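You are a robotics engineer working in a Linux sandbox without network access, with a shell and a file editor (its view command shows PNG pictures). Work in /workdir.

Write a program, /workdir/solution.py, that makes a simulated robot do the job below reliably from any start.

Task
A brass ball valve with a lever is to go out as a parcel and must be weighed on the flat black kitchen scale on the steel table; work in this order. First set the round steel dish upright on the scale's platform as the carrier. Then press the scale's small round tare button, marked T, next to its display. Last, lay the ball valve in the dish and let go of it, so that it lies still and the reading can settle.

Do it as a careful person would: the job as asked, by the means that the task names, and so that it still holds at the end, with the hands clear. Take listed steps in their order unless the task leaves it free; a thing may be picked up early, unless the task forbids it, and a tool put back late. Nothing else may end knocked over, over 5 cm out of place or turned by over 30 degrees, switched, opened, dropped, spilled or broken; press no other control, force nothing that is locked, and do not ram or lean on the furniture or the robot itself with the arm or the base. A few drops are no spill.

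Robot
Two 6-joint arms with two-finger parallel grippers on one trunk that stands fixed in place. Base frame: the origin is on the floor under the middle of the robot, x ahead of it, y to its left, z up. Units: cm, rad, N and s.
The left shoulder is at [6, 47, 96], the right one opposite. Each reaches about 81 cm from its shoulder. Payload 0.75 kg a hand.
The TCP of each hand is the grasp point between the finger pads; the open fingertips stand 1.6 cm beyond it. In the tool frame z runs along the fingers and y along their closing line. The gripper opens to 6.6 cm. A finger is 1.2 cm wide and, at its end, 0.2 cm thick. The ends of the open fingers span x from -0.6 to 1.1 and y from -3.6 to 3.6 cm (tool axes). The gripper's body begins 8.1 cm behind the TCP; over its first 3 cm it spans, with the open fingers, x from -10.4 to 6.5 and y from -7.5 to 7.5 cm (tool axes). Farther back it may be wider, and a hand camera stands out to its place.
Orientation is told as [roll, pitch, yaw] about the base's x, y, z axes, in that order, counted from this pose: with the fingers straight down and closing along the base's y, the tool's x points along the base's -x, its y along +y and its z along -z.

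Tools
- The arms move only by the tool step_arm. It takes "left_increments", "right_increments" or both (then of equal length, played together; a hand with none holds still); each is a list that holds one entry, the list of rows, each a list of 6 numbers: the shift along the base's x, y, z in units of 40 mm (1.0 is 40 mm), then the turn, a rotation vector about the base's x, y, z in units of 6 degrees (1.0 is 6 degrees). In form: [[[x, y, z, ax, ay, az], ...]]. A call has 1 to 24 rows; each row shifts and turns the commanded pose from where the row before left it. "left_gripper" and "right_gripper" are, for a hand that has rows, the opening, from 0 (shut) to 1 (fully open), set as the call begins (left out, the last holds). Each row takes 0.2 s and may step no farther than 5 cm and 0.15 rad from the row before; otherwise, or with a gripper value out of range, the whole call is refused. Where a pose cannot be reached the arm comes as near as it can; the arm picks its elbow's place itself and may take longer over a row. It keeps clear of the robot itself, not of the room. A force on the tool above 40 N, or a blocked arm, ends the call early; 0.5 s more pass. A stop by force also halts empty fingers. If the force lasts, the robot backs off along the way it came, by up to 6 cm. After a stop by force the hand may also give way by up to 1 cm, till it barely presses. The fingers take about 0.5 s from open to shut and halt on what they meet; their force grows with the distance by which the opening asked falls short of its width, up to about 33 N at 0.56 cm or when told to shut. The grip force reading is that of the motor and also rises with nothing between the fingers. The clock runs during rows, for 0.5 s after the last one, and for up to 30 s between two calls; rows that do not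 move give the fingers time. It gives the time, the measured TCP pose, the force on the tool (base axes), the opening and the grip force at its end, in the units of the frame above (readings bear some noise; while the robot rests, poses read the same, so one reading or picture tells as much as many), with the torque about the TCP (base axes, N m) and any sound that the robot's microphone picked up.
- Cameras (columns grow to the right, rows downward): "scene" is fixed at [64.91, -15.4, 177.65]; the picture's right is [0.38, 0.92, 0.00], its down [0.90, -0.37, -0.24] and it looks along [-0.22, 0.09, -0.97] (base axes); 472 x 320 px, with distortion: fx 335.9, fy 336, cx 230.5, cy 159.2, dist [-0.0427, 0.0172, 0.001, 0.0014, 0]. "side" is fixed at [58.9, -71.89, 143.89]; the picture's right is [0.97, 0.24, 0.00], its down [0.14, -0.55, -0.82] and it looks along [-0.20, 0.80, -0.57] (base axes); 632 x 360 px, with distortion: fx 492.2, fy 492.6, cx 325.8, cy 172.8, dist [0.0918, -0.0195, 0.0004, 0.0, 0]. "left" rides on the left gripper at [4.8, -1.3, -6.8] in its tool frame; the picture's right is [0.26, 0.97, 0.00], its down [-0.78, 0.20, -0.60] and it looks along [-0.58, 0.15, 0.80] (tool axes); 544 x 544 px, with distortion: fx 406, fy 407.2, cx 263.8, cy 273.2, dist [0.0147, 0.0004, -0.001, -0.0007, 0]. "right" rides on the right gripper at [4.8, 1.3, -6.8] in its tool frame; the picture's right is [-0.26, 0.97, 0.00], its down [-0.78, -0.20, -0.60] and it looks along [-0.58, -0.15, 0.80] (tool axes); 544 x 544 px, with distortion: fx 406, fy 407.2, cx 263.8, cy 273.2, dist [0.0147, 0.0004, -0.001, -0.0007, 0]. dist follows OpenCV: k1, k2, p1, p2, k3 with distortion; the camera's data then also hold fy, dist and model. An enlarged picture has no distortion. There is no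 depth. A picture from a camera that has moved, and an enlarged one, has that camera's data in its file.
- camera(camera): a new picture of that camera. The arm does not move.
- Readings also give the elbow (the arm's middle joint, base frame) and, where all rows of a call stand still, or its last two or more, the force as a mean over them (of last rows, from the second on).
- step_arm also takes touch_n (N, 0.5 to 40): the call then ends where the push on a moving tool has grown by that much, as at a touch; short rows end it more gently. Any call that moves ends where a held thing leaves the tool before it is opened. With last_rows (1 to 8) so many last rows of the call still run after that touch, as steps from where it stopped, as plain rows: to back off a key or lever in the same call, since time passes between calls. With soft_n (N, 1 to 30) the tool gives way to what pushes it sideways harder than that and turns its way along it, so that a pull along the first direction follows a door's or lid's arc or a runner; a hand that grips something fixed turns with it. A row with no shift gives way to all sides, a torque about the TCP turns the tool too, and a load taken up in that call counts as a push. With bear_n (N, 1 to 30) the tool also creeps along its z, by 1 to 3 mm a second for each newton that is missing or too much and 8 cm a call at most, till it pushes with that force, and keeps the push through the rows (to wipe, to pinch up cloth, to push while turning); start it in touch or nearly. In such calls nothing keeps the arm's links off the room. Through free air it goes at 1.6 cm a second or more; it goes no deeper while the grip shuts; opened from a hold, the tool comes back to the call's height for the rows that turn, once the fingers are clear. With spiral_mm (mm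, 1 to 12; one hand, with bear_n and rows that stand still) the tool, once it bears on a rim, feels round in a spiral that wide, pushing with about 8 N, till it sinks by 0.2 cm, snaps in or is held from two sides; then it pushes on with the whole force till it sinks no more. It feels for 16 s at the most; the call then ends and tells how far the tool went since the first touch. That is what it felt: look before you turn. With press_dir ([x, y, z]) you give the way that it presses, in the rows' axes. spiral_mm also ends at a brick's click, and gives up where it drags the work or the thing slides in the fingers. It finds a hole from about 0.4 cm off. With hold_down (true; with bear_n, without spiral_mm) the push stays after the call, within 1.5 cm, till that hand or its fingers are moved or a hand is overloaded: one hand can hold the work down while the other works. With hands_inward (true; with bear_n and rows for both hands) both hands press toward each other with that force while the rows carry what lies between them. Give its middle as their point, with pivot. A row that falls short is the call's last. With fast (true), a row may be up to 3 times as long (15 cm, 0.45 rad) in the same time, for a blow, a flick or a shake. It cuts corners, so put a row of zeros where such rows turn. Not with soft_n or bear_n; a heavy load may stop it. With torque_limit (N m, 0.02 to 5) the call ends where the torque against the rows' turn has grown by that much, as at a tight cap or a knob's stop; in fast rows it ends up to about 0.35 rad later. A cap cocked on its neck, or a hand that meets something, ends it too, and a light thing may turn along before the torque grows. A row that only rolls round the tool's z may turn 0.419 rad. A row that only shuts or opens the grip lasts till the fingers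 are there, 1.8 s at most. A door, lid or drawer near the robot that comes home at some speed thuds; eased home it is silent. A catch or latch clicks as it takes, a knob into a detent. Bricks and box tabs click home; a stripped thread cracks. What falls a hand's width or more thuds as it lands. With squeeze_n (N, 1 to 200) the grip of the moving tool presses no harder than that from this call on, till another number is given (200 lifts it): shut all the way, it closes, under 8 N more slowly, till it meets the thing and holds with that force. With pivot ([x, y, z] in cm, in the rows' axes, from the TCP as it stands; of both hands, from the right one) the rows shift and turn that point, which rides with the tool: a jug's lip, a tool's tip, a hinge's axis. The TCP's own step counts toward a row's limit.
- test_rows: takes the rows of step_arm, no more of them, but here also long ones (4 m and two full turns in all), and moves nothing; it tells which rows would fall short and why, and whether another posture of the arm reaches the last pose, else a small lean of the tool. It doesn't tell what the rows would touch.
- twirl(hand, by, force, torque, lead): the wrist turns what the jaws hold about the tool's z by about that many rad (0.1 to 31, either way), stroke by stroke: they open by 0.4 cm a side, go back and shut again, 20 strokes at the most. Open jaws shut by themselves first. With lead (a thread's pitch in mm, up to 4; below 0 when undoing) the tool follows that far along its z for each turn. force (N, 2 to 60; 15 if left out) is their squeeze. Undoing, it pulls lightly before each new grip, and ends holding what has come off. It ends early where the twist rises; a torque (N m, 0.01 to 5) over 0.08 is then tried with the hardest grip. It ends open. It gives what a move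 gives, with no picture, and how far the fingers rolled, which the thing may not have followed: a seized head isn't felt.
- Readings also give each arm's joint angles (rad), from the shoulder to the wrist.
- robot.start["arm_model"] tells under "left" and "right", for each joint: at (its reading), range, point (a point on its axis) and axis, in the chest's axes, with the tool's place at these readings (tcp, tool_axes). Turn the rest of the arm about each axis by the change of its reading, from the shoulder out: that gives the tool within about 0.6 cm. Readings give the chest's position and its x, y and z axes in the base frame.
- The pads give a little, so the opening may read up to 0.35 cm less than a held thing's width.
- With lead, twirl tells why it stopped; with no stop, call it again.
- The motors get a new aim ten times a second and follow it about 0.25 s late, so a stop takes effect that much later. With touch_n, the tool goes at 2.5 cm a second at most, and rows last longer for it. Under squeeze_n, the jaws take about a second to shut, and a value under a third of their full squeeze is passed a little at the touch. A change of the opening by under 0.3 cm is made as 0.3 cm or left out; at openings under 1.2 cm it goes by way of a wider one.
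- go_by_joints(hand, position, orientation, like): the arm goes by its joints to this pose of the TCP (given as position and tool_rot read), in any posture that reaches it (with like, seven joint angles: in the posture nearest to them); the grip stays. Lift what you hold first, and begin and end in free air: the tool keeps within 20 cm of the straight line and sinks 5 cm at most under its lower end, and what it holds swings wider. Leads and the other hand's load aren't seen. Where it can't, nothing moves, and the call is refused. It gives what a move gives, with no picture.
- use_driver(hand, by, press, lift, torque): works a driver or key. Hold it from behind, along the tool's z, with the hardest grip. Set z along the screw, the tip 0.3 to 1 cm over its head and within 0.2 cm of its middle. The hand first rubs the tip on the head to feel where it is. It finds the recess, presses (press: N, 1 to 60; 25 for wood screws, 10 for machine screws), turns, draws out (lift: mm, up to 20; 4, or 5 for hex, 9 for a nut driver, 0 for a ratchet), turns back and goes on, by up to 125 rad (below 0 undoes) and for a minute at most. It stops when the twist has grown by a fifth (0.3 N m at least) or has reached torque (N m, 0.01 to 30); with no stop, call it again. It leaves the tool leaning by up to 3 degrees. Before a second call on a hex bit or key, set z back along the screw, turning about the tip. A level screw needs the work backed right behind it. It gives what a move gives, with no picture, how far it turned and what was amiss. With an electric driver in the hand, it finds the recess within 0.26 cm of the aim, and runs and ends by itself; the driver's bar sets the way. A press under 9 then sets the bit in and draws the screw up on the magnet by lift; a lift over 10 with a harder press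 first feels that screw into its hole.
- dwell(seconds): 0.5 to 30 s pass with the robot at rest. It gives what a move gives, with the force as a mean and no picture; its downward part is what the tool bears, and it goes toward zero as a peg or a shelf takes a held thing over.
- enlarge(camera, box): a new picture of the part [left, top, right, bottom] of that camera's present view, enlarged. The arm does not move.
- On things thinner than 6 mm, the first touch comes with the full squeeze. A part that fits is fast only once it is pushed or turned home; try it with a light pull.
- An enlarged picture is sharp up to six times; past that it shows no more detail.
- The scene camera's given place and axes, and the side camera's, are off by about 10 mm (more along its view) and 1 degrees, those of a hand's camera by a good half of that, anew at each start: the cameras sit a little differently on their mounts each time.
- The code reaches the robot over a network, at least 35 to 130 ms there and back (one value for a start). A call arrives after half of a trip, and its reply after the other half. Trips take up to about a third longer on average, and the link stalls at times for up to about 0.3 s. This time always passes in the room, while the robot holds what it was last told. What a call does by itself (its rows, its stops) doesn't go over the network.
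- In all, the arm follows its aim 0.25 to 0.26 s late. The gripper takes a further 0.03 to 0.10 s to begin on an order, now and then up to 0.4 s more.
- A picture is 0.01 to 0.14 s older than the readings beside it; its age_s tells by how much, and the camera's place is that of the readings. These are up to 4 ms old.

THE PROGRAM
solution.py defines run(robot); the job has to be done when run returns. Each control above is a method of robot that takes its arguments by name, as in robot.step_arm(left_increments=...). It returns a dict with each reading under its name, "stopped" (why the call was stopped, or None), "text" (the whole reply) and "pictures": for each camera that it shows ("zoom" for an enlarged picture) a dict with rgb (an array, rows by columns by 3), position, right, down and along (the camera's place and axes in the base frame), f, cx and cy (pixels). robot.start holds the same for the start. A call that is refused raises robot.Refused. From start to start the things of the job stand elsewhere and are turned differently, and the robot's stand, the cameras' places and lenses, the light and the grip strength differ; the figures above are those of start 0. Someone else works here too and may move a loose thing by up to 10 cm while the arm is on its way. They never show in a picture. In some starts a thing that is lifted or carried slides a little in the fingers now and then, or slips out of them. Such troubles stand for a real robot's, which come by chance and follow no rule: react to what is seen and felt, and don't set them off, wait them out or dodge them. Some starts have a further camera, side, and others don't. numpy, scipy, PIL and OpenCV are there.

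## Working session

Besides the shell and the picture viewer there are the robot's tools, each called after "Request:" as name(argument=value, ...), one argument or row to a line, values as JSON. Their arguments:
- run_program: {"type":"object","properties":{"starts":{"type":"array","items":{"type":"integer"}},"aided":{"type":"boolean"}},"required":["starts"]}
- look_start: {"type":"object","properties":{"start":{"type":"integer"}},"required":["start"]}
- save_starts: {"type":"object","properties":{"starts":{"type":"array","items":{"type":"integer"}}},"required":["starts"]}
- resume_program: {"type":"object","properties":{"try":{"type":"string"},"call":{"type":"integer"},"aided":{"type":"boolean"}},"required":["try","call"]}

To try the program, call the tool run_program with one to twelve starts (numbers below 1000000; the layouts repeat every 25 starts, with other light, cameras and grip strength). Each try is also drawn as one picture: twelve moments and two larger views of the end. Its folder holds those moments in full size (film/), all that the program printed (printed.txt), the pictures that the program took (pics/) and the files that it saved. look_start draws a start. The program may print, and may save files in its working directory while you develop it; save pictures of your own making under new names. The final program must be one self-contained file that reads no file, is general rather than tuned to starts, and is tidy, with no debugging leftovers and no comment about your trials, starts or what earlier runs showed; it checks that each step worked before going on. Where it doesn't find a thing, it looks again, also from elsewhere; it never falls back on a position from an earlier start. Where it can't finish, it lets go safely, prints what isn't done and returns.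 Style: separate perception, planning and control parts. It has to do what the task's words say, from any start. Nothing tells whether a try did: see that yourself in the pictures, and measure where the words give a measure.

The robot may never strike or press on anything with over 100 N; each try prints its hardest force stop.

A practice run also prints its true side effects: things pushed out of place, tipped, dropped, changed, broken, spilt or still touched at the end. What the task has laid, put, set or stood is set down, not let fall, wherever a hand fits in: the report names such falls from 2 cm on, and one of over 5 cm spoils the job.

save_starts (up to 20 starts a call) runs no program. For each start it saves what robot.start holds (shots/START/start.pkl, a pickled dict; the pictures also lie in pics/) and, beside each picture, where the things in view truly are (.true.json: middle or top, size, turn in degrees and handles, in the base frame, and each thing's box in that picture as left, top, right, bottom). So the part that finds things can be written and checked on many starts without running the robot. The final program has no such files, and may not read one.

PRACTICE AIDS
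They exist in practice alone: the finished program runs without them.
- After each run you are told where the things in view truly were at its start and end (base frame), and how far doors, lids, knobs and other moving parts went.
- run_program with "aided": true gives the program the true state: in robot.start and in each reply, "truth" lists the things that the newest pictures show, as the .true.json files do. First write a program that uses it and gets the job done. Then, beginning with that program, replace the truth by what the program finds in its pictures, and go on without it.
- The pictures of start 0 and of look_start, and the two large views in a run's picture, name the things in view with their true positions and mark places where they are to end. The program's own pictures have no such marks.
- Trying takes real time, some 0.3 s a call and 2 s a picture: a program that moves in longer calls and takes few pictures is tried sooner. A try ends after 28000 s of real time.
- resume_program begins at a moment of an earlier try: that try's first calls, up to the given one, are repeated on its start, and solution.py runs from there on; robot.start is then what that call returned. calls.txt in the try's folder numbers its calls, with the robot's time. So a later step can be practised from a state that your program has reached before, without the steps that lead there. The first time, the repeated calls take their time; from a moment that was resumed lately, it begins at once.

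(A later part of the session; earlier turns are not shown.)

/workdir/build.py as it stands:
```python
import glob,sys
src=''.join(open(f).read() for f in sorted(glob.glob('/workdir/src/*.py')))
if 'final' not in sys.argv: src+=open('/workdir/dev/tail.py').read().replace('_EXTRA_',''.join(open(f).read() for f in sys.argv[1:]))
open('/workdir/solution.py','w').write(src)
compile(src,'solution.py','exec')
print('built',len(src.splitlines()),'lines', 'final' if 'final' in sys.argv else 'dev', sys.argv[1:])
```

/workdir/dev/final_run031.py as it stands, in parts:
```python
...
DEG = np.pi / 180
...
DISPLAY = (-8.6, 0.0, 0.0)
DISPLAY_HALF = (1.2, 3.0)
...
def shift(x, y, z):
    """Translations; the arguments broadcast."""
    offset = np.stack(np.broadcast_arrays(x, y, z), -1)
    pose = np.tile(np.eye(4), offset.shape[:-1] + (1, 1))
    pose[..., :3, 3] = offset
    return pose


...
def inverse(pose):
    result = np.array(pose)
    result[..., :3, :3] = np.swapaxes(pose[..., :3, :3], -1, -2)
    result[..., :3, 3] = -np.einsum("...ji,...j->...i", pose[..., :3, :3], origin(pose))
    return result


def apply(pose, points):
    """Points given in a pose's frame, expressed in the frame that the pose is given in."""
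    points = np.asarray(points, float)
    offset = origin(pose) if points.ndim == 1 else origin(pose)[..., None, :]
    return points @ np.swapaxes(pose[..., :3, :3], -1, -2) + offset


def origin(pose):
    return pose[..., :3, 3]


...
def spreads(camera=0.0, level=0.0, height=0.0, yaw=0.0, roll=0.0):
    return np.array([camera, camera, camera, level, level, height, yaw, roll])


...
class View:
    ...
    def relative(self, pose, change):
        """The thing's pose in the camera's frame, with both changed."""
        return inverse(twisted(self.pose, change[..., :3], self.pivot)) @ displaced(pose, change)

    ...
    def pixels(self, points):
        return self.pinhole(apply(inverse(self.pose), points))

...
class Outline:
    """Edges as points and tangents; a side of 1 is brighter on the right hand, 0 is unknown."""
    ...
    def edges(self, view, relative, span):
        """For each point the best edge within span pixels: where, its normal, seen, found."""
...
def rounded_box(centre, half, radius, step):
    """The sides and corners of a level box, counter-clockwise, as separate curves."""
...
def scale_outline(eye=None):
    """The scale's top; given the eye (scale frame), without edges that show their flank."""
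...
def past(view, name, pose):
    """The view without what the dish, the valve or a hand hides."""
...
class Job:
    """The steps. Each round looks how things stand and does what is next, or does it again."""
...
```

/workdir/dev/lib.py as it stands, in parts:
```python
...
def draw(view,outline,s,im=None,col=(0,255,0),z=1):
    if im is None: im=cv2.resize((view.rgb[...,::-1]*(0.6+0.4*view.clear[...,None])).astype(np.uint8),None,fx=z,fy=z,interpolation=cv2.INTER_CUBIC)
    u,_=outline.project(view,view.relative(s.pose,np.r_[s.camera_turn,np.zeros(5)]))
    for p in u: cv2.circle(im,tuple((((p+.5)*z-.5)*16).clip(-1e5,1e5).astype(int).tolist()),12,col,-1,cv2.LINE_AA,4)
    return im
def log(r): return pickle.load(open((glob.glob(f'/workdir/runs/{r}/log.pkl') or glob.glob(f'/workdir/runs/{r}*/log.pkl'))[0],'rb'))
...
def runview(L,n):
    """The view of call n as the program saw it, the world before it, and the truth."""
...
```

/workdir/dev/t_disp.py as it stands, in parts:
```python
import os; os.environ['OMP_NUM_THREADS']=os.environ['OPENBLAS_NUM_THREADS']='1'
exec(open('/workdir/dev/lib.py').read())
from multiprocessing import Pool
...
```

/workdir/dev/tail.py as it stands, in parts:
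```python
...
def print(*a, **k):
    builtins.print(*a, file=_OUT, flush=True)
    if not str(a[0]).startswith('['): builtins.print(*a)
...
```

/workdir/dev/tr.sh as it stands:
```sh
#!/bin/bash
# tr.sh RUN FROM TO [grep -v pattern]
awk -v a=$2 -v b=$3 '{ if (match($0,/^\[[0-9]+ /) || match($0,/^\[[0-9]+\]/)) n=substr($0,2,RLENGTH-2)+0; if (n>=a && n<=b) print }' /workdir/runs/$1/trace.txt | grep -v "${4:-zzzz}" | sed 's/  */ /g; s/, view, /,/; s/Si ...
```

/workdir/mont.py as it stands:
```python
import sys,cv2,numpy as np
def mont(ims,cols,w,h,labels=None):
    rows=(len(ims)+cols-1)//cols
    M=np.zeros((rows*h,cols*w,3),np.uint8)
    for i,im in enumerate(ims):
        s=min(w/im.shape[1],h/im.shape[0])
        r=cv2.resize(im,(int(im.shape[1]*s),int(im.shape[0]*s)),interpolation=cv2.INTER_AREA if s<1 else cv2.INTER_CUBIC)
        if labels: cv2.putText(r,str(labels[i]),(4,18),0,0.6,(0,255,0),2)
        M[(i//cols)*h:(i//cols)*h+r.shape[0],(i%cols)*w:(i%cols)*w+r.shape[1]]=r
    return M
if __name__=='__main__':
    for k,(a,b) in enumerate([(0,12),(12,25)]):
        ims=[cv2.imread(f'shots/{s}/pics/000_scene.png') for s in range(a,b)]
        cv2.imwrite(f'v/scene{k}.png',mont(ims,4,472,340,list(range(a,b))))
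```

Request:
run_program(
  starts=[412,413,414,415,416,417,418,419,420,421,422,423],
)

```text
start 412: the program ran to its end; ended at 204 s after 121 calls; force stops 0; side effects: none; picture: runs/031_start412/film.png
truly, at the start (base frame, cm): steel parts dish middle [45.8, -11.5, 87.1], turned 88.0 degrees; kitchen scale pan top [53.8, 11.8, 86.8], turned -90.0 degrees; kitchen scale tare button middle [43.4, 6.3, 86.9], slid to -0.0 (shut 0.0, open 0.2); ball valve middle [66.5, -14.1, 87.2], turned 12.0 degrees; kitchen scale middle [52.0, 11.8, 85.9], turned -90.0 degrees; stirring rod middle [50.0, -46.5, 85.3], turned 4.0 degrees; ball valve lever middle [68.0, -13.8, 89.8], turned to 0.0 degrees (shut 90.0, open 0.0)
truly, at the end (base frame, cm): steel parts dish middle [53.3, 11.3, 88.9], turned 106.0 degrees; kitchen scale pan top [53.8, 11.8, 86.8], turned -90.0 degrees; kitchen scale tare button middle [43.4, 6.3, 86.9], slid to -0.0 (shut 0.0, open 0.2); ball valve middle [54.2, 10.7, 90.4], turned -17.0 degrees; stirring rod middle [50.0, -46.5, 85.3], turned 4.0 degrees; safety goggles middle [44.0, -58.0, 88.7], turned -70.0 degrees; ball valve lever middle [55.6, 10.2, 93.0], turned to 0.0 degrees (shut 90.0, open 0.0); kitchen scale middle [52.0, 11.8, 85.9], turned -90.0 degrees
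truly, parts that move: kitchen scale tare button slides from 0 (shut) to 2 (open) mm: -0 at the start, -0 to 2 on the way, -0 at the end; ball valve lever turns from 90 (shut) to 0 (open) degrees: 0 at the start, 0 to 0 on the way, 0 at the end
Done: the valve lies in the dish on the tared scale.

start 413: the program ran to its end; ended at 290 s after 168 calls; force stops 0; side effects: none; picture: runs/031_start413/film.png
truly, at the start (base frame, cm): steel parts dish middle [48.1, -18.5, 87.1], turned 87.0 degrees; kitchen scale pan top [59.9, 8.0, 86.8], turned -90.0 degrees; kitchen scale tare button middle [49.5, 2.5, 86.9], slid to -0.0 (shut 0.0, open 0.2); ball valve middle [75.3, -17.5, 87.2], turned 83.0 degrees; kitchen scale middle [58.1, 8.0, 85.9], turned -90.0 degrees; stirring rod middle [50.0, -46.5, 85.3], turned 4.0 degrees
truly, at the end (base frame, cm): steel parts dish middle [60.4, 8.0, 88.9], turned 143.0 degrees; kitchen scale pan top [59.9, 8.0, 86.8], turned -90.0 degrees; kitchen scale tare button middle [49.5, 2.5, 86.9], slid to -0.0 (shut 0.0, open 0.2); ball valve middle [61.5, 7.6, 90.4], turned -29.0 degrees; stirring rod middle [50.0, -46.5, 85.3], turned 4.0 degrees; safety goggles middle [44.0, -58.0, 88.7], turned -70.0 degrees
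truly, parts that move: kitchen scale tare button slides from 0 (shut) to 2 (open) mm: -0 at the start, -0 to 2 on the way, -0 at the end; ball valve lever turns from 90 (shut) to 0 (open) degrees: 0 at the start, 0 to 0 on the way, 0 at the end
Setback: the dish is not where it was seen
Done: the valve lies in the dish on the tared scale.

start 414: the program ran to its end; ended at 195 s after 121 calls; force stops 0; side effects: none; picture: runs/031_start414/film.png
truly, at the start (base frame, cm): steel parts dish middle [40.3, 1.0, 87.1], turned 172.0 degrees; kitchen scale pan top [53.8, 19.0, 86.8], turned -90.0 degrees; kitchen scale tare button middle [43.4, 13.5, 86.9], slid to -0.0 (shut 0.0, open 0.2); ball valve middle [55.5, -11.1, 87.2], turned -33.0 degrees; kitchen scale middle [52.0, 19.0, 85.9], turned -90.0 degrees; ball valve lever middle [56.8, -11.9, 89.8], turned to 0.0 degrees (shut 90.0, open 0.0); stirring rod middle [50.0, -31.5, 85.3], turned 4.0 degrees
truly, at the end (base frame, cm): steel parts dish middle [53.8, 19.6, 88.9], turned -161.0 degrees; kitchen scale pan top [53.8, 19.0, 86.8], turned -90.0 degrees; kitchen scale tare button middle [43.4, 13.5, 86.9], slid to -0.0 (shut 0.0, open 0.2); ball valve middle [53.8, 19.5, 90.4], turned 20.0 degrees; safety goggles middle [44.0, -43.0, 88.7], turned -70.0 degrees; stirring rod middle [50.0, -31.5, 85.3], turned 4.0 degrees; ball valve lever middle [55.2, 20.0, 93.0], turned to 0.0 degrees (shut 90.0, open 0.0); kitchen scale middle [52.0, 19.0, 85.9], turned -90.0 degrees; lab beaker middle [59.8, -45.0, 89.7], turned 0.0 degrees; copper elbow middle [46.0, -65.0, 86.2], turned -160.0 degrees
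truly, parts that move: kitchen scale tare button slides from 0 (shut) to 2 (open) mm: -0 at the start, -0 to 2 on the way, -0 at the end; ball valve lever turns from 90 (shut) to 0 (open) degrees: 0 at the start, 0 to 0 on the way, 0 at the end
Done: the valve lies in the dish on the tared scale.

start 415: the program ran to its end; ended at 285 s after 163 calls; force stops 0; side effects: none; picture: runs/031_start415/film.png
truly, at the start (base frame, cm): steel parts dish middle [40.9, -13.1, 87.1], turned -108.0 degrees; kitchen scale pan top [53.8, 16.0, 86.8], turned -90.0 degrees; kitchen scale tare button middle [43.4, 10.5, 86.9], slid to -0.0 (shut 0.0, open 0.2); ball valve middle [74.1, -15.7, 87.2], turned 42.0 degrees; kitchen scale middle [52.0, 16.0, 85.9], turned -90.0 degrees; stirring rod middle [50.0, -41.5, 85.3], turned 4.0 degrees; safety goggles middle [44.0, -53.0, 88.7], turned -70.0 degrees; washing-up liquid middle [72.0, -28.0, 96.2], turned -90.0 degrees
truly, at the end (base frame, cm): steel parts dish middle [54.4, 16.1, 88.9], turned -93.0 degrees; kitchen scale pan top [53.8, 16.0, 86.8], turned -90.0 degrees; kitchen scale tare button middle [43.4, 10.5, 86.9], slid to -0.0 (shut 0.0, open 0.2); ball valve middle [55.6, 16.2, 90.4], turned 11.0 degrees; safety goggles middle [44.0, -53.0, 88.7], turned -70.0 degrees; stirring rod middle [50.0, -41.5, 85.3], turned 4.0 degrees; ball valve lever middle [57.1, 16.5, 93.0], turned to 0.0 degrees (shut 90.0, open 0.0); kitchen scale middle [52.0, 16.0, 85.9], turned -90.0 degrees; lab beaker middle [59.8, -55.0, 89.7], turned 0.0 degrees
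truly, parts that move: kitchen scale tare button slides from 0 (shut) to 2 (open) mm: -0 at the start, -0 to 2 on the way, -0 at the end; ball valve lever turns from 90 (shut) to 0 (open) degrees: 0 at the start, 0 to 0 on the way, 0 at the end
Done: the valve lies in the dish on the tared scale.

start 416: the program ran to its end; ended at 197 s after 120 calls; force stops 0; side effects: none; picture: runs/031_start416/film.png
truly, at the start (base frame, cm): steel parts dish middle [45.3, -5.5, 87.1], turned -121.0 degrees; kitchen scale pan top [50.5, 18.0, 86.8], turned -90.0 degrees; kitchen scale tare button middle [40.1, 12.5, 86.9], slid to -0.0 (shut 0.0, open 0.2); ball valve middle [65.1, -7.5, 87.2], turned 53.0 degrees; kitchen scale middle [48.7, 18.0, 85.9], turned -90.0 degrees; stirring rod middle [50.0, -36.5, 85.3], turned 4.0 degrees; ball valve lever middle [66.0, -6.3, 89.8], turned to 0.0 degrees (shut 90.0, open 0.0)
truly, at the end (base frame, cm): steel parts dish middle [49.8, 17.2, 88.9], turned -105.0 degrees; kitchen scale pan top [50.5, 18.0, 86.8], turned -90.0 degrees; kitchen scale tare button middle [40.1, 12.5, 86.9], slid to -0.0 (shut 0.0, open 0.2); ball valve middle [49.8, 17.2, 90.4], turned 120.0 degrees; safety goggles middle [44.0, -48.0, 88.7], turned -70.0 degrees; ball valve lever middle [49.0, 18.5, 93.0], turned to 0.0 degrees (shut 90.0, open 0.0); stirring rod middle [50.0, -36.5, 85.3], turned 4.0 degrees; kitchen scale middle [48.7, 18.0, 85.9], turned -90.0 degrees; lab beaker middle [59.8, -50.0, 89.7], turned 0.0 degrees; washing-up liquid middle [68.7, -26.0, 96.2], turned -90.0 degrees
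truly, parts that move: kitchen scale tare button slides from 0 (shut) to 2 (open) mm: -0 at the start, -0 to 2 on the way, -0 at the end; ball valve lever turns from 90 (shut) to 0 (open) degrees: 0 at the start, 0 to 0 on the way, 0 at the end
Done: the valve lies in the dish on the tared scale.

start 417: the program ran to its end; ended at 244 s after 146 calls; force stops 0; side effects: none; picture: runs/031_start417/film.png
truly, at the start (base frame, cm): steel parts dish middle [37.7, -5.6, 87.1], turned 12.0 degrees; kitchen scale pan top [53.8, 21.8, 86.8], turned -90.0 degrees; kitchen scale tare button middle [43.4, 16.3, 86.9], slid to -0.0 (shut 0.0, open 0.2); ball valve middle [56.1, -13.2, 87.2], turned -88.0 degrees; kitchen scale middle [52.0, 21.8, 85.9], turned -90.0 degrees; ball valve lever middle [56.2, -14.7, 89.8], turned to 0.0 degrees (shut 90.0, open 0.0); stirring rod middle [50.0, -36.5, 85.3], turned 4.0 degrees; washing-up liquid middle [72.0, -22.2, 96.2], turned -90.0 degrees; safety goggles middle [44.0, -48.0, 88.7], turned -70.0 degrees
truly, at the end (base frame, cm): steel parts dish middle [54.7, 20.8, 88.9], turned 44.0 degrees; kitchen scale pan top [54.4, 20.5, 86.8], turned -97.0 degrees; kitchen scale tare button middle [43.4, 16.3, 86.9], slid to -0.0 (shut 0.0, open 0.2); ball valve middle [54.6, 20.3, 89.8], turned -67.0 degrees; safety goggles middle [44.0, -48.0, 88.7], turned -70.0 degrees; stirring rod middle [50.0, -36.5, 85.3], turned 4.0 degrees; ball valve lever middle [52.9, 18.0, 89.1], turned to 0.0 degrees (shut 90.0, open 0.0); kitchen scale middle [52.6, 20.7, 85.9], turned -97.0 degrees; lab beaker middle [59.8, -50.0, 89.7], turned 0.0 degrees
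truly, parts that move: kitchen scale tare button slides from 0 (shut) to 2 (open) mm: -0 at the start, -0 to 2 on the way, -0 at the end; ball valve lever turns from 90 (shut) to 0 (open) degrees: 0 at the start, 0 to 0 on the way, 0 at the end
Setback: the left arm was held up: stopped in row 10 (left hand): the held thing left the tool; the commanded pose is now the measured one
Done: the valve lies in the dish on the tared scale.

start 418: the program ran to its end; ended at 248 s after 136 calls; force stops 0; side effects: none; picture: runs/031_start418/film.png
truly, at the start (base frame, cm): steel parts dish middle [39.8, -4.8, 87.1], turned 93.0 degrees; kitchen scale pan top [53.8, 28.6, 86.8], turned -90.0 degrees; kitchen scale tare button middle [43.4, 23.1, 86.9], slid to -0.0 (shut 0.0, open 0.2); ball valve middle [62.6, -5.3, 87.2], turned 162.0 degrees; kitchen scale middle [52.0, 28.6, 85.9], turned -90.0 degrees; ball valve lever middle [61.2, -4.8, 89.8], turned to 0.0 degrees (shut 90.0, open 0.0); stirring rod middle [50.0, -31.5, 85.3], turned 4.0 degrees; safety goggles middle [44.0, -43.0, 88.7], turned -70.0 degrees
truly, at the end (base frame, cm): steel parts dish middle [54.9, 29.2, 88.9], turned 154.0 degrees; kitchen scale pan top [53.8, 28.6, 86.8], turned -90.0 degrees; kitchen scale tare button middle [43.4, 23.1, 86.9], slid to -0.0 (shut 0.0, open 0.2); ball valve middle [55.0, 29.3, 90.4], turned -70.0 degrees; safety goggles middle [44.0, -43.0, 88.7], turned -70.0 degrees; ball valve lever middle [55.5, 27.9, 93.0], turned to 0.0 degrees (shut 90.0, open 0.0); stirring rod middle [50.0, -31.5, 85.3], turned 4.0 degrees; kitchen scale middle [52.0, 28.6, 85.9], turned -90.0 degrees; lab beaker middle [59.8, -45.0, 89.7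], turned 0.0 degrees; copper elbow middle [46.0, -65.0, 86.2], turned -160.0 degrees
truly, parts that move: kitchen scale tare button slides from 0 (shut) to 2 (open) mm: -0 at the start, -0 to 2 on the way, -0 at the end; ball valve lever turns from 90 (shut) to 0 (open) degrees: 0 at the start, 0 to 0 on the way, 0 at the end
Setback: the dish is not where it was seen
Done: the valve lies in the dish on the tared scale.

start 419: the program ran to its end; ended at 219 s after 126 calls; force stops 0; side effects: none; picture: runs/031_start419/film.png
truly, at the start (base frame, cm): steel parts dish middle [40.7, -5.3, 87.1], turned -149.0 degrees; kitchen scale pan top [53.8, 23.8, 86.8], turned -90.0 degrees; kitchen scale tare button middle [43.4, 18.3, 86.9], slid to -0.0 (shut 0.0, open 0.2); ball valve middle [62.3, -4.4, 87.2], turned 37.0 degrees; kitchen scale middle [52.0, 23.8, 85.9], turned -90.0 degrees; ball valve lever middle [63.5, -3.5, 89.8], turned to 0.0 degrees (shut 90.0, open 0.0); stirring rod middle [50.0, -36.5, 85.3], turned 4.0 degrees; washing-up liquid middle [72.0, -20.2, 96.2], turned -90.0 degrees; safety goggles middle [44.0, -48.0, 88.7], turned -70.0 degrees
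truly, at the end (base frame, cm): steel parts dish middle [53.6, 23.4, 88.9], turned -122.0 degrees; kitchen scale pan top [53.8, 23.8, 86.8], turned -90.0 degrees; kitchen scale tare button middle [43.4, 18.3, 86.9], slid to -0.0 (shut 0.0, open 0.2); ball valve middle [54.0, 23.6, 90.4], turned 111.0 degrees; safety goggles middle [44.0, -48.0, 88.7], turned -70.0 degrees; ball valve lever middle [53.5, 25.0, 93.0], turned to 0.0 degrees (shut 90.0, open 0.0); stirring rod middle [50.0, -36.5, 85.3], turned 4.0 degrees; kitchen scale middle [52.0, 23.8, 85.9], turned -90.0 degrees; lab beaker middle [59.8, -50.0, 89.7], turned 0.0 degrees
truly, parts that move: kitchen scale tare button slides from 0 (shut) to 2 (open) mm: -0 at the start, -0 to 2 on the way, -0 at the end; ball valve lever turns from 90 (shut) to 0 (open) degrees: 0 at the start, 0 to 0 on the way, 0 at the end
Setback: the right arm was held up: stopped in row 13 (right hand): the held thing left the tool; the commanded pose is now the measured one
Done: the valve lies in the dish on the tared scale.

start 420: the program ran to its end; ended at 149 s after 93 calls; force stops 0; side effects: none; picture: runs/031_start420/film.png
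truly, at the start (base frame, cm): steel parts dish middle [49.2, -5.0, 87.1], turned -159.0 degrees; kitchen scale pan top [53.8, 27.4, 86.8], turned -90.0 degrees; kitchen scale tare button middle [43.4, 21.9, 86.9], slid to -0.0 (shut 0.0, open 0.2); ball valve middle [64.0, 8.9, 87.2], turned 2.0 degrees; copper elbow middle [46.0, -70.0, 86.2], turned -160.0 degrees; safety goggles middle [44.0, -48.0, 88.7], turned -70.0 degrees; hose clip middle [62.0, -62.0, 85.6], turned 70.0 degrees; lab beaker middle [59.8, -50.0, 89.7], turned 0.0 degrees; stirring rod middle [50.0, -36.5, 85.3], turned 4.0 degrees; washer middle [60.9, -89.1, 85.5], turned 0.0 degrees; washer middle [63.9, -86.2, 85.5], turned 0.0 degrees; parts bin middle [66.0, -86.0, 91.2], turned -90.0 degrees; fluxed brass coupling middle [70.0, -56.0, 86.4], turned 15.0 degrees; kitchen scale middle [52.0, 27.4, 85.9], turned -90.0 degrees; washer middle [64.0, -89.0, 85.5], turned 0.0 degrees; washer middle [67.0, -89.0, 85.5], turned 0.0 degrees
truly, at the end (base frame, cm): steel parts dish middle [53.7, 27.4, 88.9], turned -131.0 degrees; kitchen scale pan top [53.8, 27.4, 86.8], turned -90.0 degrees; kitchen scale tare button middle [43.4, 21.9, 86.9], slid to -0.0 (shut 0.0, open 0.2); ball valve middle [55.0, 27.8, 90.4], turned 20.0 degrees; safety goggles middle [44.0, -48.0, 88.7], turned -70.0 degrees; ball valve lever middle [56.4, 28.3, 93.0], turned to 0.0 degrees (shut 90.0, open 0.0); stirring rod middle [50.0, -36.5, 85.3], turned 4.0 degrees; kitchen scale middle [52.0, 27.4, 85.9], turned -90.0 degrees; lab beaker middle [59.8, -50.0, 89.7], turned 0.0 degrees
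truly, parts that move: kitchen scale tare button slides from 0 (shut) to 2 (open) mm: -0 at the start, -0 to 2 on the way, -0 at the end; ball valve lever turns from 90 (shut) to 0 (open) degrees: 0 at the start, 0 to 0 on the way, 0 at the end
Done: the valve lies in the dish on the tared scale.

start 421: the program ran to its end; ended at 231 s after 144 calls; force stops 0; side effects: none; picture: runs/031_start421/film.png
truly, at the start (base frame, cm): steel parts dish middle [40.6, -18.4, 87.1], turned 99.0 degrees; kitchen scale pan top [53.8, 7.4, 86.8], turned -90.0 degrees; kitchen scale tare button middle [43.4, 1.9, 86.9], slid to -0.0 (shut 0.0, open 0.2); ball valve middle [66.2, -8.5, 87.2], turned -12.0 degrees; kitchen scale middle [52.0, 7.4, 85.9], turned -90.0 degrees; stirring rod middle [50.0, -41.5, 85.3], turned 4.0 degrees; ball valve lever middle [67.7, -8.8, 89.8], turned to 0.0 degrees (shut 90.0, open 0.0); safety goggles middle [44.0, -53.0, 88.7], turned -70.0 degrees
truly, at the end (base frame, cm): steel parts dish middle [53.8, 7.2, 88.9], turned 113.0 degrees; kitchen scale pan top [53.8, 7.4, 86.8], turned -90.0 degrees; kitchen scale tare button middle [43.4, 1.9, 86.9], slid to -0.0 (shut 0.0, open 0.2); ball valve middle [54.8, 7.0, 90.4], turned -10.0 degrees; safety goggles middle [44.0, -53.0, 88.7], turned -70.0 degrees; stirring rod middle [50.0, -41.5, 85.3], turned 4.0 degrees; ball valve lever middle [56.3, 6.8, 93.0], turned to 0.0 degrees (shut 90.0, open 0.0); kitchen scale middle [52.0, 7.4, 85.9], turned -90.0 degrees; lab beaker middle [59.8, -55.0, 89.7], turned 0.0 degrees
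truly, parts that move: kitchen scale tare button slides from 0 (shut) to 2 (open) mm: -0 at the start, -0 to 2 on the way, -0 at the end; ball valve lever turns from 90 (shut) to 0 (open) degrees: 0 at the start, 0 to 0 on the way, 0 at the end
Done: the valve lies in the dish on the tared scale.

start 422: the program ran to its end; ended at 1768 s after 1074 calls; force stops 0; side effects: none; picture: runs/031_start422/film.png
truly, at the start (base frame, cm): steel parts dish middle [39.7, -17.1, 87.1], turned -120.0 degrees; kitchen scale pan top [61.6, 8.0, 86.8], turned -90.0 degrees; kitchen scale tare button middle [51.2, 2.5, 86.9], slid to -0.0 (shut 0.0, open 0.2); ball valve middle [68.3, -10.3, 87.2], turned 0.0 degrees; kitchen scale middle [59.8, 8.0, 85.9], turned -90.0 degrees; stirring rod middle [50.0, -46.5, 85.3], turned 4.0 degrees
truly, at the end (base frame, cm): steel parts dish middle [61.4, 7.7, 88.9], turned -116.0 degrees; kitchen scale pan top [61.6, 8.0, 86.8], turned -90.0 degrees; kitchen scale tare button middle [51.2, 2.5, 86.9], slid to -0.0 (shut 0.0, open 0.2); ball valve middle [68.3, -10.3, 87.2], turned 0.0 degrees; stirring rod middle [50.0, -46.5, 85.3], turned 4.0 degrees; safety goggles middle [44.0, -58.0, 88.7], turned -70.0 degrees
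truly, parts that move: kitchen scale tare button slides from 0 (shut) to 2 (open) mm: -0 at the start, -0 to -0 on the way, -0 at the end; ball valve lever turns from 90 (shut) to 0 (open) degrees: 0 at the start, 0 to 0 on the way, 0 at the end
Setback: the scale is not where it was seen
Not done: setting the dish on the scale, taring the scale, laying the valve in the dish

start 423: the program ran to its end; ended at 254 s after 145 calls; force stops 0; side effects: none; picture: runs/031_start423/film.png
truly, at the start (base frame, cm): steel parts dish middle [44.4, -14.6, 87.1], turned 34.0 degrees; kitchen scale pan top [59.2, 18.0, 86.8], turned -90.0 degrees; kitchen scale tare button middle [48.8, 12.5, 86.9], slid to -0.0 (shut 0.0, open 0.2); ball valve middle [65.4, 3.3, 87.2], turned -120.0 degrees; kitchen scale middle [57.4, 18.0, 85.9], turned -90.0 degrees; stirring rod middle [50.0, -36.5, 85.3], turned 4.0 degrees; ball valve lever middle [64.6, 2.0, 89.8], turned to 0.0 degrees (shut 90.0, open 0.0); safety goggles middle [44.0, -48.0, 88.7], turned -70.0 degrees
truly, at the end (base frame, cm): steel parts dish middle [58.9, 17.5, 88.9], turned 65.0 degrees; kitchen scale pan top [59.2, 18.0, 86.8], turned -90.0 degrees; kitchen scale tare button middle [48.8, 12.5, 86.9], slid to -0.0 (shut 0.0, open 0.2); ball valve middle [59.3, 17.2, 90.4], turned -50.0 degrees; safety goggles middle [44.0, -48.0, 88.7], turned -70.0 degrees; stirring rod middle [50.0, -36.5, 85.3], turned 4.0 degrees; ball valve lever middle [60.2, 16.0, 93.0], turned to 0.0 degrees (shut 90.0, open 0.0); kitchen scale middle [57.4, 18.0, 85.9], turned -90.0 degrees; lab beaker middle [59.8, -50.0, 89.7], turned 0.0 degrees
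truly, parts that move: kitchen scale tare button slides from 0 (shut) to 2 (open) mm: -0 at the start, -0 to 2 on the way, -0 at the end; ball valve lever turns from 90 (shut) to 0 (open) degrees: 0 at the start, 0 to 0 on the way, 0 at the end
Done: the valve lies in the dish on the tared scale.
```

View /workdir/runs/031_start422/film.png

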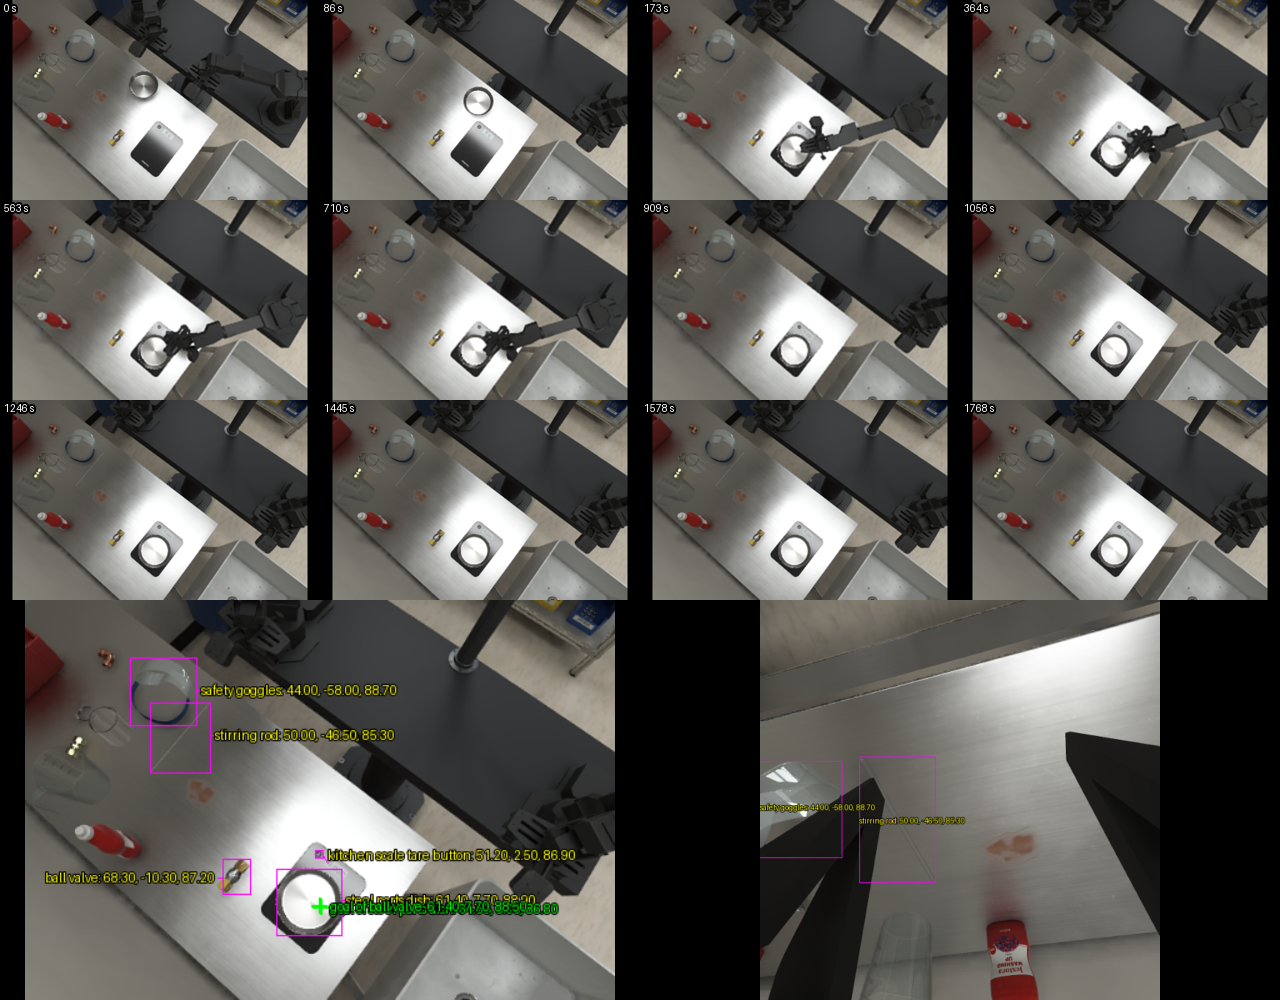

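View /workdir/runs/031_start417/film.png

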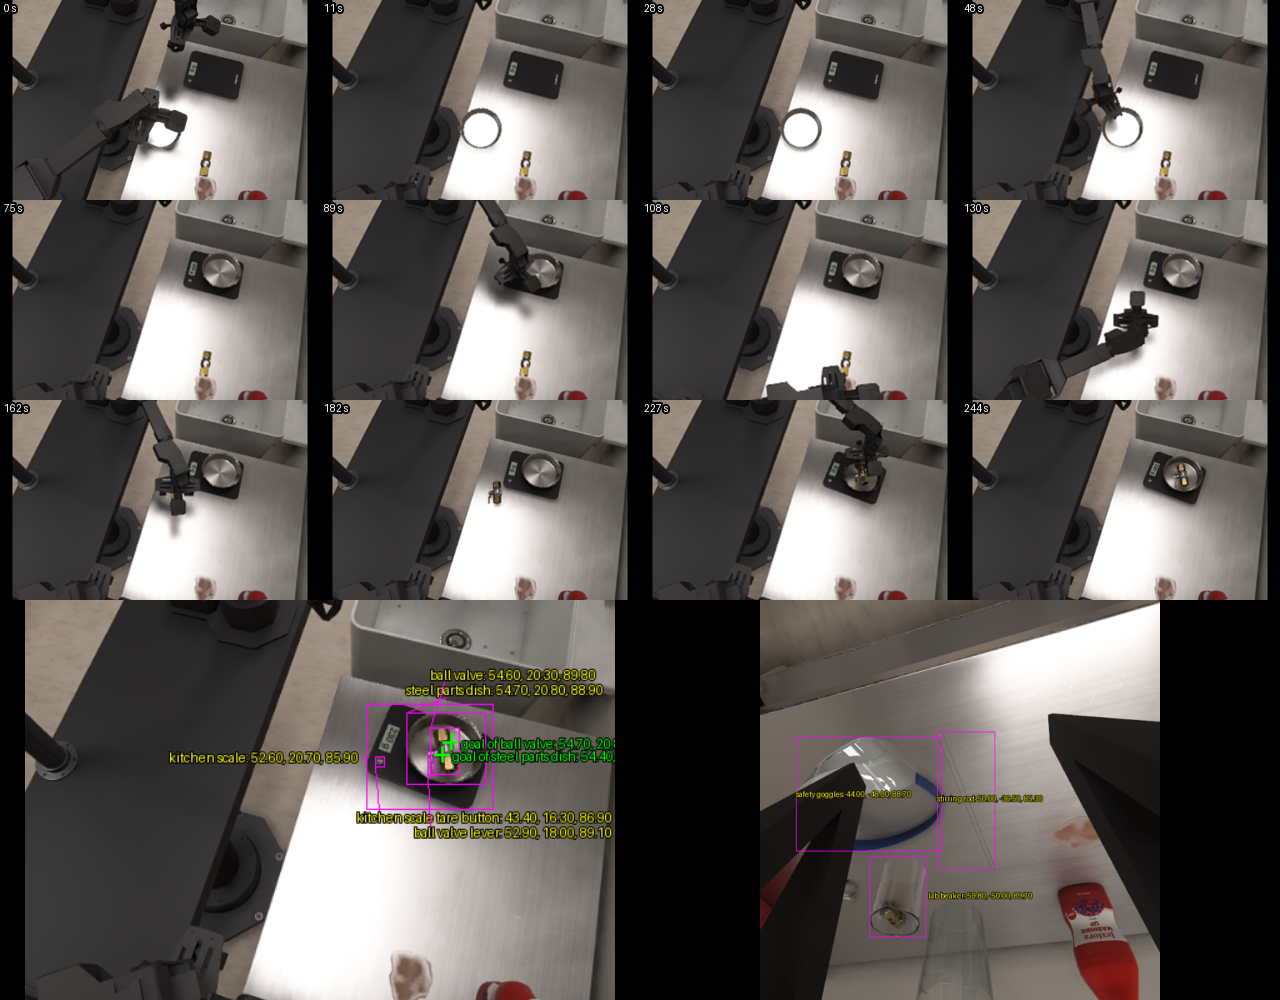

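```bash
cd /workdir; ls runs/031_start422/pics | grep png | head -48 | tr '\n' ' '; python build.py; cat > dev/x_short.py <<'E'
Job.MOST_ROUNDS = 5
E
python build.py dev/x_short.py
```

```text
000_left.png 000_right.png 000_scene.png 000_side.png 004_scene.png 005_side.png 007_left.png 008_right.png 011_left.png 015_right.png 017_scene.png 018_side.png 019_scene.png 020_side.png 021_left.png 022_right.png 025_right.png 029_right.png 032_right.png 058_scene.png 059_side.png 062_left.png 066_left.png 068_left.png 075_left.png 076_scene.png 077_side.png 098_scene.png 099_side.png 1006_scene.png 1007_side.png 1009_left.png 1013_left.png 1015_left.png 101_left.png 1020_left.png 1036_scene.png 1037_side.png 1039_left.png 1043_left.png 1045_left.png 1050_left.png 105_left.png 1066_scene.png 1067_side.png 1069_left.png 1073_left.png 1075_left.png built 1861 lines dev []
built 1862 lines dev ['dev/x_short.py']
```

Request:
run_program(
  starts=[422],
  aided=true,
)

```text
start 422: the program ran to its end; ended at 279 s after 165 calls; force stops 0; side effects: none; picture: runs/032_start422/film.png
truly, at the start (base frame, cm): steel parts dish middle [39.7, -17.1, 87.1], turned -120.0 degrees; kitchen scale pan top [61.6, 8.0, 86.8], turned -90.0 degrees; kitchen scale tare button middle [51.2, 2.5, 86.9], slid to -0.0 (shut 0.0, open 0.2); ball valve middle [68.3, -10.3, 87.2], turned 0.0 degrees; kitchen scale middle [59.8, 8.0, 85.9], turned -90.0 degrees; stirring rod middle [50.0, -46.5, 85.3], turned 4.0 degrees
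truly, at the end (base frame, cm): steel parts dish middle [61.6, 7.6, 88.9], turned -113.0 degrees; kitchen scale pan top [61.6, 8.0, 86.8], turned -90.0 degrees; kitchen scale tare button middle [51.2, 2.5, 86.9], slid to -0.0 (shut 0.0, open 0.2); ball valve middle [68.3, -10.3, 87.2], turned 0.0 degrees; stirring rod middle [50.0, -46.5, 85.3], turned 4.0 degrees; safety goggles middle [44.0, -58.0, 88.7], turned -70.0 degrees
truly, parts that move: kitchen scale tare button slides from 0 (shut) to 2 (open) mm: -0 at the start, -0 to -0 on the way, -0 at the end; ball valve lever turns from 90 (shut) to 0 (open) degrees: 0 at the start, 0 to 0 on the way, 0 at the end
Setback: the scale is not where it was seen
Not done: setting the dish on the scale, taring the scale, laying the valve in the dish
calls 165 clock 278.8 stops 0
```

```bash
cd /workdir; W=200 dev/tr.sh 032_start422 0 130 "move(\|opening\|feel_down\|set_down"
```

```text
[0] > survey()
[3] sight(scale,False, None) -> None | true [59.8, 8.0, 85.9] yaw -90.0
[3] sight(dish,False, None) -> ([ 41.12 -19.81 84.21] yaw 0 cam [-0. 0. 0.] score 0.78) | true [39.7, -17.1, 87.1] yaw -120.0
[3] sight(valve,False, None) -> ([ 69. -12.36 86.73] yaw -1 score 0.87) | true [68.3, -10.3, 87.2] yaw 0.0
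[4] sight(scale,False, None) -> ([60.86 6.96 86.91] yaw -0 score 0.97) | true [59.8, 8.0, 85.9] yaw -90.0
[4] > calibrate()
[6] note_bottle(2..view) -> None [ 80. -37.4 85. ] yaw 100 skew {'left': array([0., 0., 0.]), 'right': array([0., 0., 0.])}
[14] > survey()
[15] sight(scale,False, None) -> None | true [59.8, 8.0, 85.9] yaw -90.0
[15] sight(dish,False, None) -> ([ 41.42 -19.55 85.09] yaw 0 cam [ 0. 0. -0.] score 0.75) | true [39.7, -17.1, 87.1] yaw -120.0
[15] sight(valve,False, None) -> ([ 69. -12.31 86.87] yaw -1 score 0.87) | true [68.3, -10.3, 87.2] yaw 0.0
[16] sight(scale,False, None) -> ([59.62 7.57 86.92] yaw -0 score 0.97) | true [59.8, 8.0, 85.9] yaw -90.0
[18] note_bottle(4..view) -> None [ 79.6 -36.6 85.12] yaw 100 skew {'left': array([ 1.01, 0.97, -0.06]), 'right': array([ 2.87, 0.29, -0.49])}
[18] plan_handling(dish (False,)) -> Transfer(right Grip(dish at [-7. 0.35 3.35] lean 15 askew -0 open 4.2) to [42.02 -6.95 85.12] yaw -15 final False cost 0.1) (1.7s)
[18] > inspect(right, dish)
[20] sight(dish,True, None) -> ([ 39.98 -17.59 85.01] yaw 0 cam [-0.1 0.01 -0.38] score 0.84) | true [39.7, -17.1, 87.1] yaw -120.0
[20] plan_handling(dish (False, 'right')) -> Transfer(right Grip(dish at [-7. 0.35 3.35] lean 15 askew -0 open 4.2) to [42.02 -6.95 85.12] yaw -15 final False cost 0.1) (1.8s)
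[20] > take(right, Grip(dish at [-7. 0.35 3.35] lean 15 askew -0 open 4.2))
[23] follow(dish, right) -> [ 0.2 -0.02 0. ] yaw 0 [ 40.18 -17.61 85.1 ] yaw 0| true [39.7, -17.1, 87.1] yaw -120.0
[25] follow(dish, right) -> [-0.03 -0.01 0. ] yaw 0 [ 40.15 -17.62 85.13] yaw 0| true [39.7, -17.1, 87.1] yaw -120.0
[28] > put(right, Grip(dish at [-7. 0.35 3.35] lean 15 askew -0 open 4.2), [42.02 -6.95 85.12] yaw -15, False)
[42] > survey()
[45] sight(scale,False, None) -> None | true [59.8, 8.0, 85.9] yaw -90.0
[45] sight(dish,False, None) -> ([43.01 -8.51 85.04] yaw 0 score 0.86) | true [41.6, -5.9, 87.1] yaw -131.0
[45] sight(valve,False, None) -> ([ 69.02 -12.32 86.88] yaw -1 score 0.87) | true [68.3, -10.3, 87.2] yaw 0.0
[46] sight(scale,False, None) -> ([59.62 7.56 86.92] yaw -0 cam [-0. 0. 0.] score 0.97) | true [59.8, 8.0, 85.9] yaw -90.0
[46] plan_handling(dish (False,)) -> Transfer(left Grip(dish at [-3.8 5.89 3.35] lean 15 askew 0 open 4.2) to [61.42 7.56 86.92] yaw 20 final True cost 0.8) (0.4s)
[46] > inspect(left, dish)
[48] sight(dish,True, None) -> ([41.1 -6.04 85.31] yaw 0 cam [ 1.11 -0.06 -0.02] score 0.84) | true [41.6, -5.9, 87.1] yaw -131.0
[48] plan_handling(dish (False, 'left')) -> Transfer(left Grip(dish at [-3.8 5.89 3.35] lean 15 askew 0 open 4.2) to [61.42 7.56 86.92] yaw 20 final True cost 0.0) (0.2s)
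[48] > take(left, Grip(dish at [-3.8 5.89 3.35] lean 15 askew 0 open 4.2))
[51] follow(dish, left) -> [ 0.26 -0.21 0. ] yaw 0 [41.36 -6.25 85.47] yaw 0| true [41.6, -5.9, 87.1] yaw -131.0
[53] follow(dish, left) -> [-0.02 -0.03 0. ] yaw 0 [41.34 -6.27 85.34] yaw 0| true [41.6, -5.9, 87.1] yaw -131.0
[56] > put(left, Grip(dish at [-3.8 5.89 3.35] lean 15 askew 0 open 4.2), [61.42 7.56 86.92] yaw 20, True)
[60] follow(scale, left, 2..[61.26 7.43 90.38] yaw 20) RAISED | true [59.8, 8.0, 85.9] yaw -90.0
Setback: the scale is not where it was seen
[75] > survey()
[79] sight(scale,False, None) -> None | true [59.8, 8.0, 85.9] yaw -90.0
[79] sight(dish,False, None) -> ([43.58 -8.22 85.04] yaw 0 score 0.86) | true [42.2, -5.6, 87.1] yaw -124.0
[79] sight(valve,False, None) -> ([ 69. -12.3 86.87] yaw -1 score 0.87) | true [68.3, -10.3, 87.2] yaw 0.0
[80] sight(scale,False, None) -> ([59.62 7.57 86.92] yaw -0 score 0.97) | true [59.8, 8.0, 85.9] yaw -90.0
[80] plan_handling(dish (False,)) -> Transfer(left Grip(dish at [-3.8 5.89 3.35] lean 15 askew 0 open 4.2) to [61.42 7.56 86.92] yaw 20 final True cost 0.9) (0.2s)
[80] > inspect(left, dish)
[82] sight(dish,True, None) -> ([41.62 -5.76 85.29] yaw 0 cam [ 1. 0.15 -0. ] score 0.84) | true [42.2, -5.6, 87.1] yaw -124.0
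[82] plan_handling(dish (False, 'left')) -> Transfer(left Grip(dish at [-3.8 5.89 3.35] lean 15 askew 0 open 4.2) to [61.42 7.56 86.92] yaw 20 final True cost 0.0) (0.2s)
[82] > take(left, Grip(dish at [-3.8 5.89 3.35] lean 15 askew 0 open 4.2))
[85] follow(dish, left) -> [ 0.34 -0.19 0. ] yaw 0 [41.96 -5.96 85.45] yaw 0| true [42.2, -5.6, 87.1] yaw -124.0
[87] follow(dish, left) -> [-0.01 -0.01 0. ] yaw 0 [41.95 -5.97 85.38] yaw 0| true [42.2, -5.6, 87.1] yaw -124.0
[90] > put(left, Grip(dish at [-3.8 5.89 3.35] lean 15 askew 0 open 4.2), [61.42 7.56 86.92] yaw 20, True)
[94] follow(scale, left, 2..[61.37 7.47 90.45] yaw 20) -> [0. 0. 0.] yaw 0 [59.62 7.57 86.92] yaw -0| true [59.8, 8.0, 85.9] yaw -90.0
[107] > survey()
[111] sight(scale,False, None) -> None | true [59.8, 8.0, 85.9] yaw -90.0
[111] sight(dish,False, None) -> ([62.37 5.08 86.85] yaw 0 cam [-0. 0. 0.] score 0.89) | true [61.4, 7.8, 88.9] yaw -104.0
[111] sight(valve,False, None) -> ([ 68.99 -12.33 86.88] yaw -1 score 0.87) | true [68.3, -10.3, 87.2] yaw 0.0
[112] sight(scale,False, None) -> ([59.62 7.59 86.92] yaw -0 cam [-0. -0. -0.] score 0.93) | true [59.8, 8.0, 85.9] yaw -90.0
[112] plan_handling(dish (False,)) -> Transfer(left Grip(dish at [-6.96 0.31 3.19] lean 31 askew -0 open 4.2) to [61.42 7.59 86.92] yaw 0 final True cost 4.7) (0.2s)
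[112] > inspect(left, dish)
[114] sight(dish,True, None) -> ([60.85 7.61 87.19] yaw 0 cam [ 0.48 0.56 -0.48] score 0.85) | true [61.4, 7.8, 88.9] yaw -104.0
[114] plan_handling(dish (False, 'left')) -> Transfer(left Grip(dish at [-6.96 0.31 3.19] lean 31 askew -0 open 4.2) to [61.42 7.59 86.92] yaw 0 final True cost 3.1) (0.3s)
[114] > take(left, Grip(dish at [-6.96 0.31 3.19] lean 31 askew -0 open 4.2))
[118] follow(dish, left) -> [ 0.32 -0.01 0. ] yaw 0 [61.18 7.6 87.36] yaw 0| true [61.4, 7.8, 88.9] yaw -104.0
[120] follow(dish, left) -> [ 0. -0.04 0. ] yaw 0 [61.18 7.55 87.39] yaw 0| true [61.4, 7.8, 88.9] yaw -104.0
[123] > put(left, Grip(dish at [-6.96 0.31 3.19] lean 31 askew -0 open 4.2), [61.42 7.59 86.92] yaw 0, True)
[125] follow(scale, left, 2..[61.27 7.48 90.17] yaw -0) -> [0.01 0.06 0. ] yaw 0 [59.62 7.65 87.06] yaw 0| true [59.8, 8.0, 85.9] yaw -90.0
```

```bash
cd /workdir; ls shots | wc -l; ls shots | sort -n | tr '\n' ' '; cat truth.py; ls dev; python - <<'E'
exec(open('/workdir/dev/lib.py').read())
L=log('032_start422'); ims=[]
for n in (15,111):
    v,w,T,cam=runview(L,n)
    if n==111: v=past(v,'dish',shift(62.4,5.1,86.85))
    sp=spreads(camera=0.7 * DEG, level=1.4, height=1.2)
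    fit=scale_outline(apply(inverse(w.scale),origin(v.pose))).fit(v,w.scale,sp)
    window = Outline(*[(c, -1) for c in rounded_box(np.array(DISPLAY), DISPLAY_HALF, 0.0, 0.25)])
    found = window.edges(v, v.relative(fit.pose, np.r_[fit.camera_turn, np.zeros(5)]), 2.0)[3]
    print(cam,origin(fit.pose),fit.camera_turn/DEG,fit.score,found.mean())
    u=(v.pixels(origin(fit.pose))*4).astype(int)
    im=draw(v,scale_outline(),fit,z=4); raw=cv2.resize(v.rgb[...,::-1].astype(np.uint8),None,fx=4,fy=4,interpolation=cv2.INTER_CUBIC)
    ims+=[x[u[1]-200:u[1]+200,u[0]-170:u[0]+170] for x in (raw,im)]
cv2.imwrite('v/p.png',np.hstack(ims))
E
```

```text
40
0 1 2 3 4 5 6 7 8 9 10 11 12 13 14 15 16 17 18 19 20 21 22 23 24 25 26 27 28 29 30 31 32 33 34 35 36 37 38 39 import json,pickle,glob,numpy as np
def load(s):
    d=pickle.load(open(f'/workdir/shots/{s}/start.pkl','rb'))
    things={}
    for f in glob.glob(f'/workdir/shots/{s}/pics/*.true.json'):
        for t in json.load(open(f))['things']: things[t['name']]=t
    return d,things
a1.py
a2.py
a3.py
a4.py
a5.py
a6.py
a7.py
base.py
base2.py
calls.py
cam.py
displays.py
e1.py
e2.py
e3.py
e4.py
e5.py
ed.py
final_run017.py
final_run019.py
final_run028.py
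final_run031.py
fit.py
fric.py
fric2.py
j2.py
joints.py
kin.py
lib.py
pics.py
sum.sh
t2.py
t3.py
t_304.py
t_blind.py
t_dish.py
t_disp.py
t_disp2.py
t_disp3.py
t_droop.py
t_far.py
t_far2.py
t_far3.py
t_far4.py
t_fd.py
t_follow.py
t_fv.py
t_held.py
t_hover.py
t_mc.py
t_plan.py
t_r233.py
t_route.py
t_sc.py
t_side.py
t_slide.py
t_v.py
tail.py
tr.sh
x_blind.py
x_hover.py
x_lean.py
x_neg.py
x_short.py
x_slip.py
scene [60.32  6.18 84.63] [ 0.57  0.15 -0.42] 0.6685944989111202 0.36363636363636365
scene [60.24  6.16 84.79] [ 0.58  0.21 -0.42] 0.7450054902648812 0.36363636363636365
```

View /workdir/v/p.png

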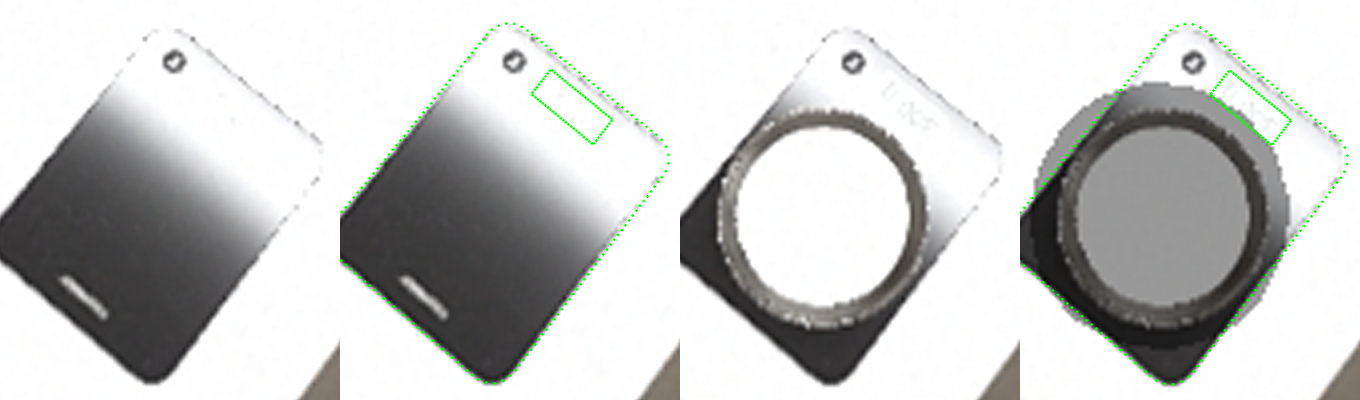

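```bash
cd /workdir; ls runs/031_start417/pics | grep png | sort -n | tail -22 | tr '\n' ' '; python - <<'E'
import cv2,numpy as np,glob,os
r='runs/031_start417/'
f=sorted(glob.glob(r+'pics/*_left.png'),key=lambda p:int(os.path.basename(p).split('_')[0]))[-4:]
ims=[cv2.resize(cv2.imread(n),(340,340)) for n in f]; print(f)
g=[cv2.imread(p) for p in sorted(glob.glob(r+'film/*'))[9:12]]; print(g[0].shape)
h,w=g[0].shape[:2]
g=[cv2.resize(x[int(h*.15):int(h*.62),int(w*.5):int(w*.86)],(453,400)) for x in g]
cv2.imwrite('v/p.png',np.vstack([np.hstack(ims)[:,:1359],np.hstack(g)]))
E
```

```text
029_left.png 036_left.png 054_scene.png 056_left.png 060_left.png 074_zoom.png 075_scene.png 078_right.png 080_right.png 083_right.png 085_right.png 109_scene.png 111_left.png 113_left.png 116_left.png 128_scene.png 130_left.png 132_left.png 135_left.png 145_left.png 173_scene.png 175_zoom.png ['runs/031_start417/pics/130_left.png', 'runs/031_start417/pics/132_left.png', 'runs/031_start417/pics/135_left.png', 'runs/031_start417/pics/145_left.png']
(400, 640, 3)
```

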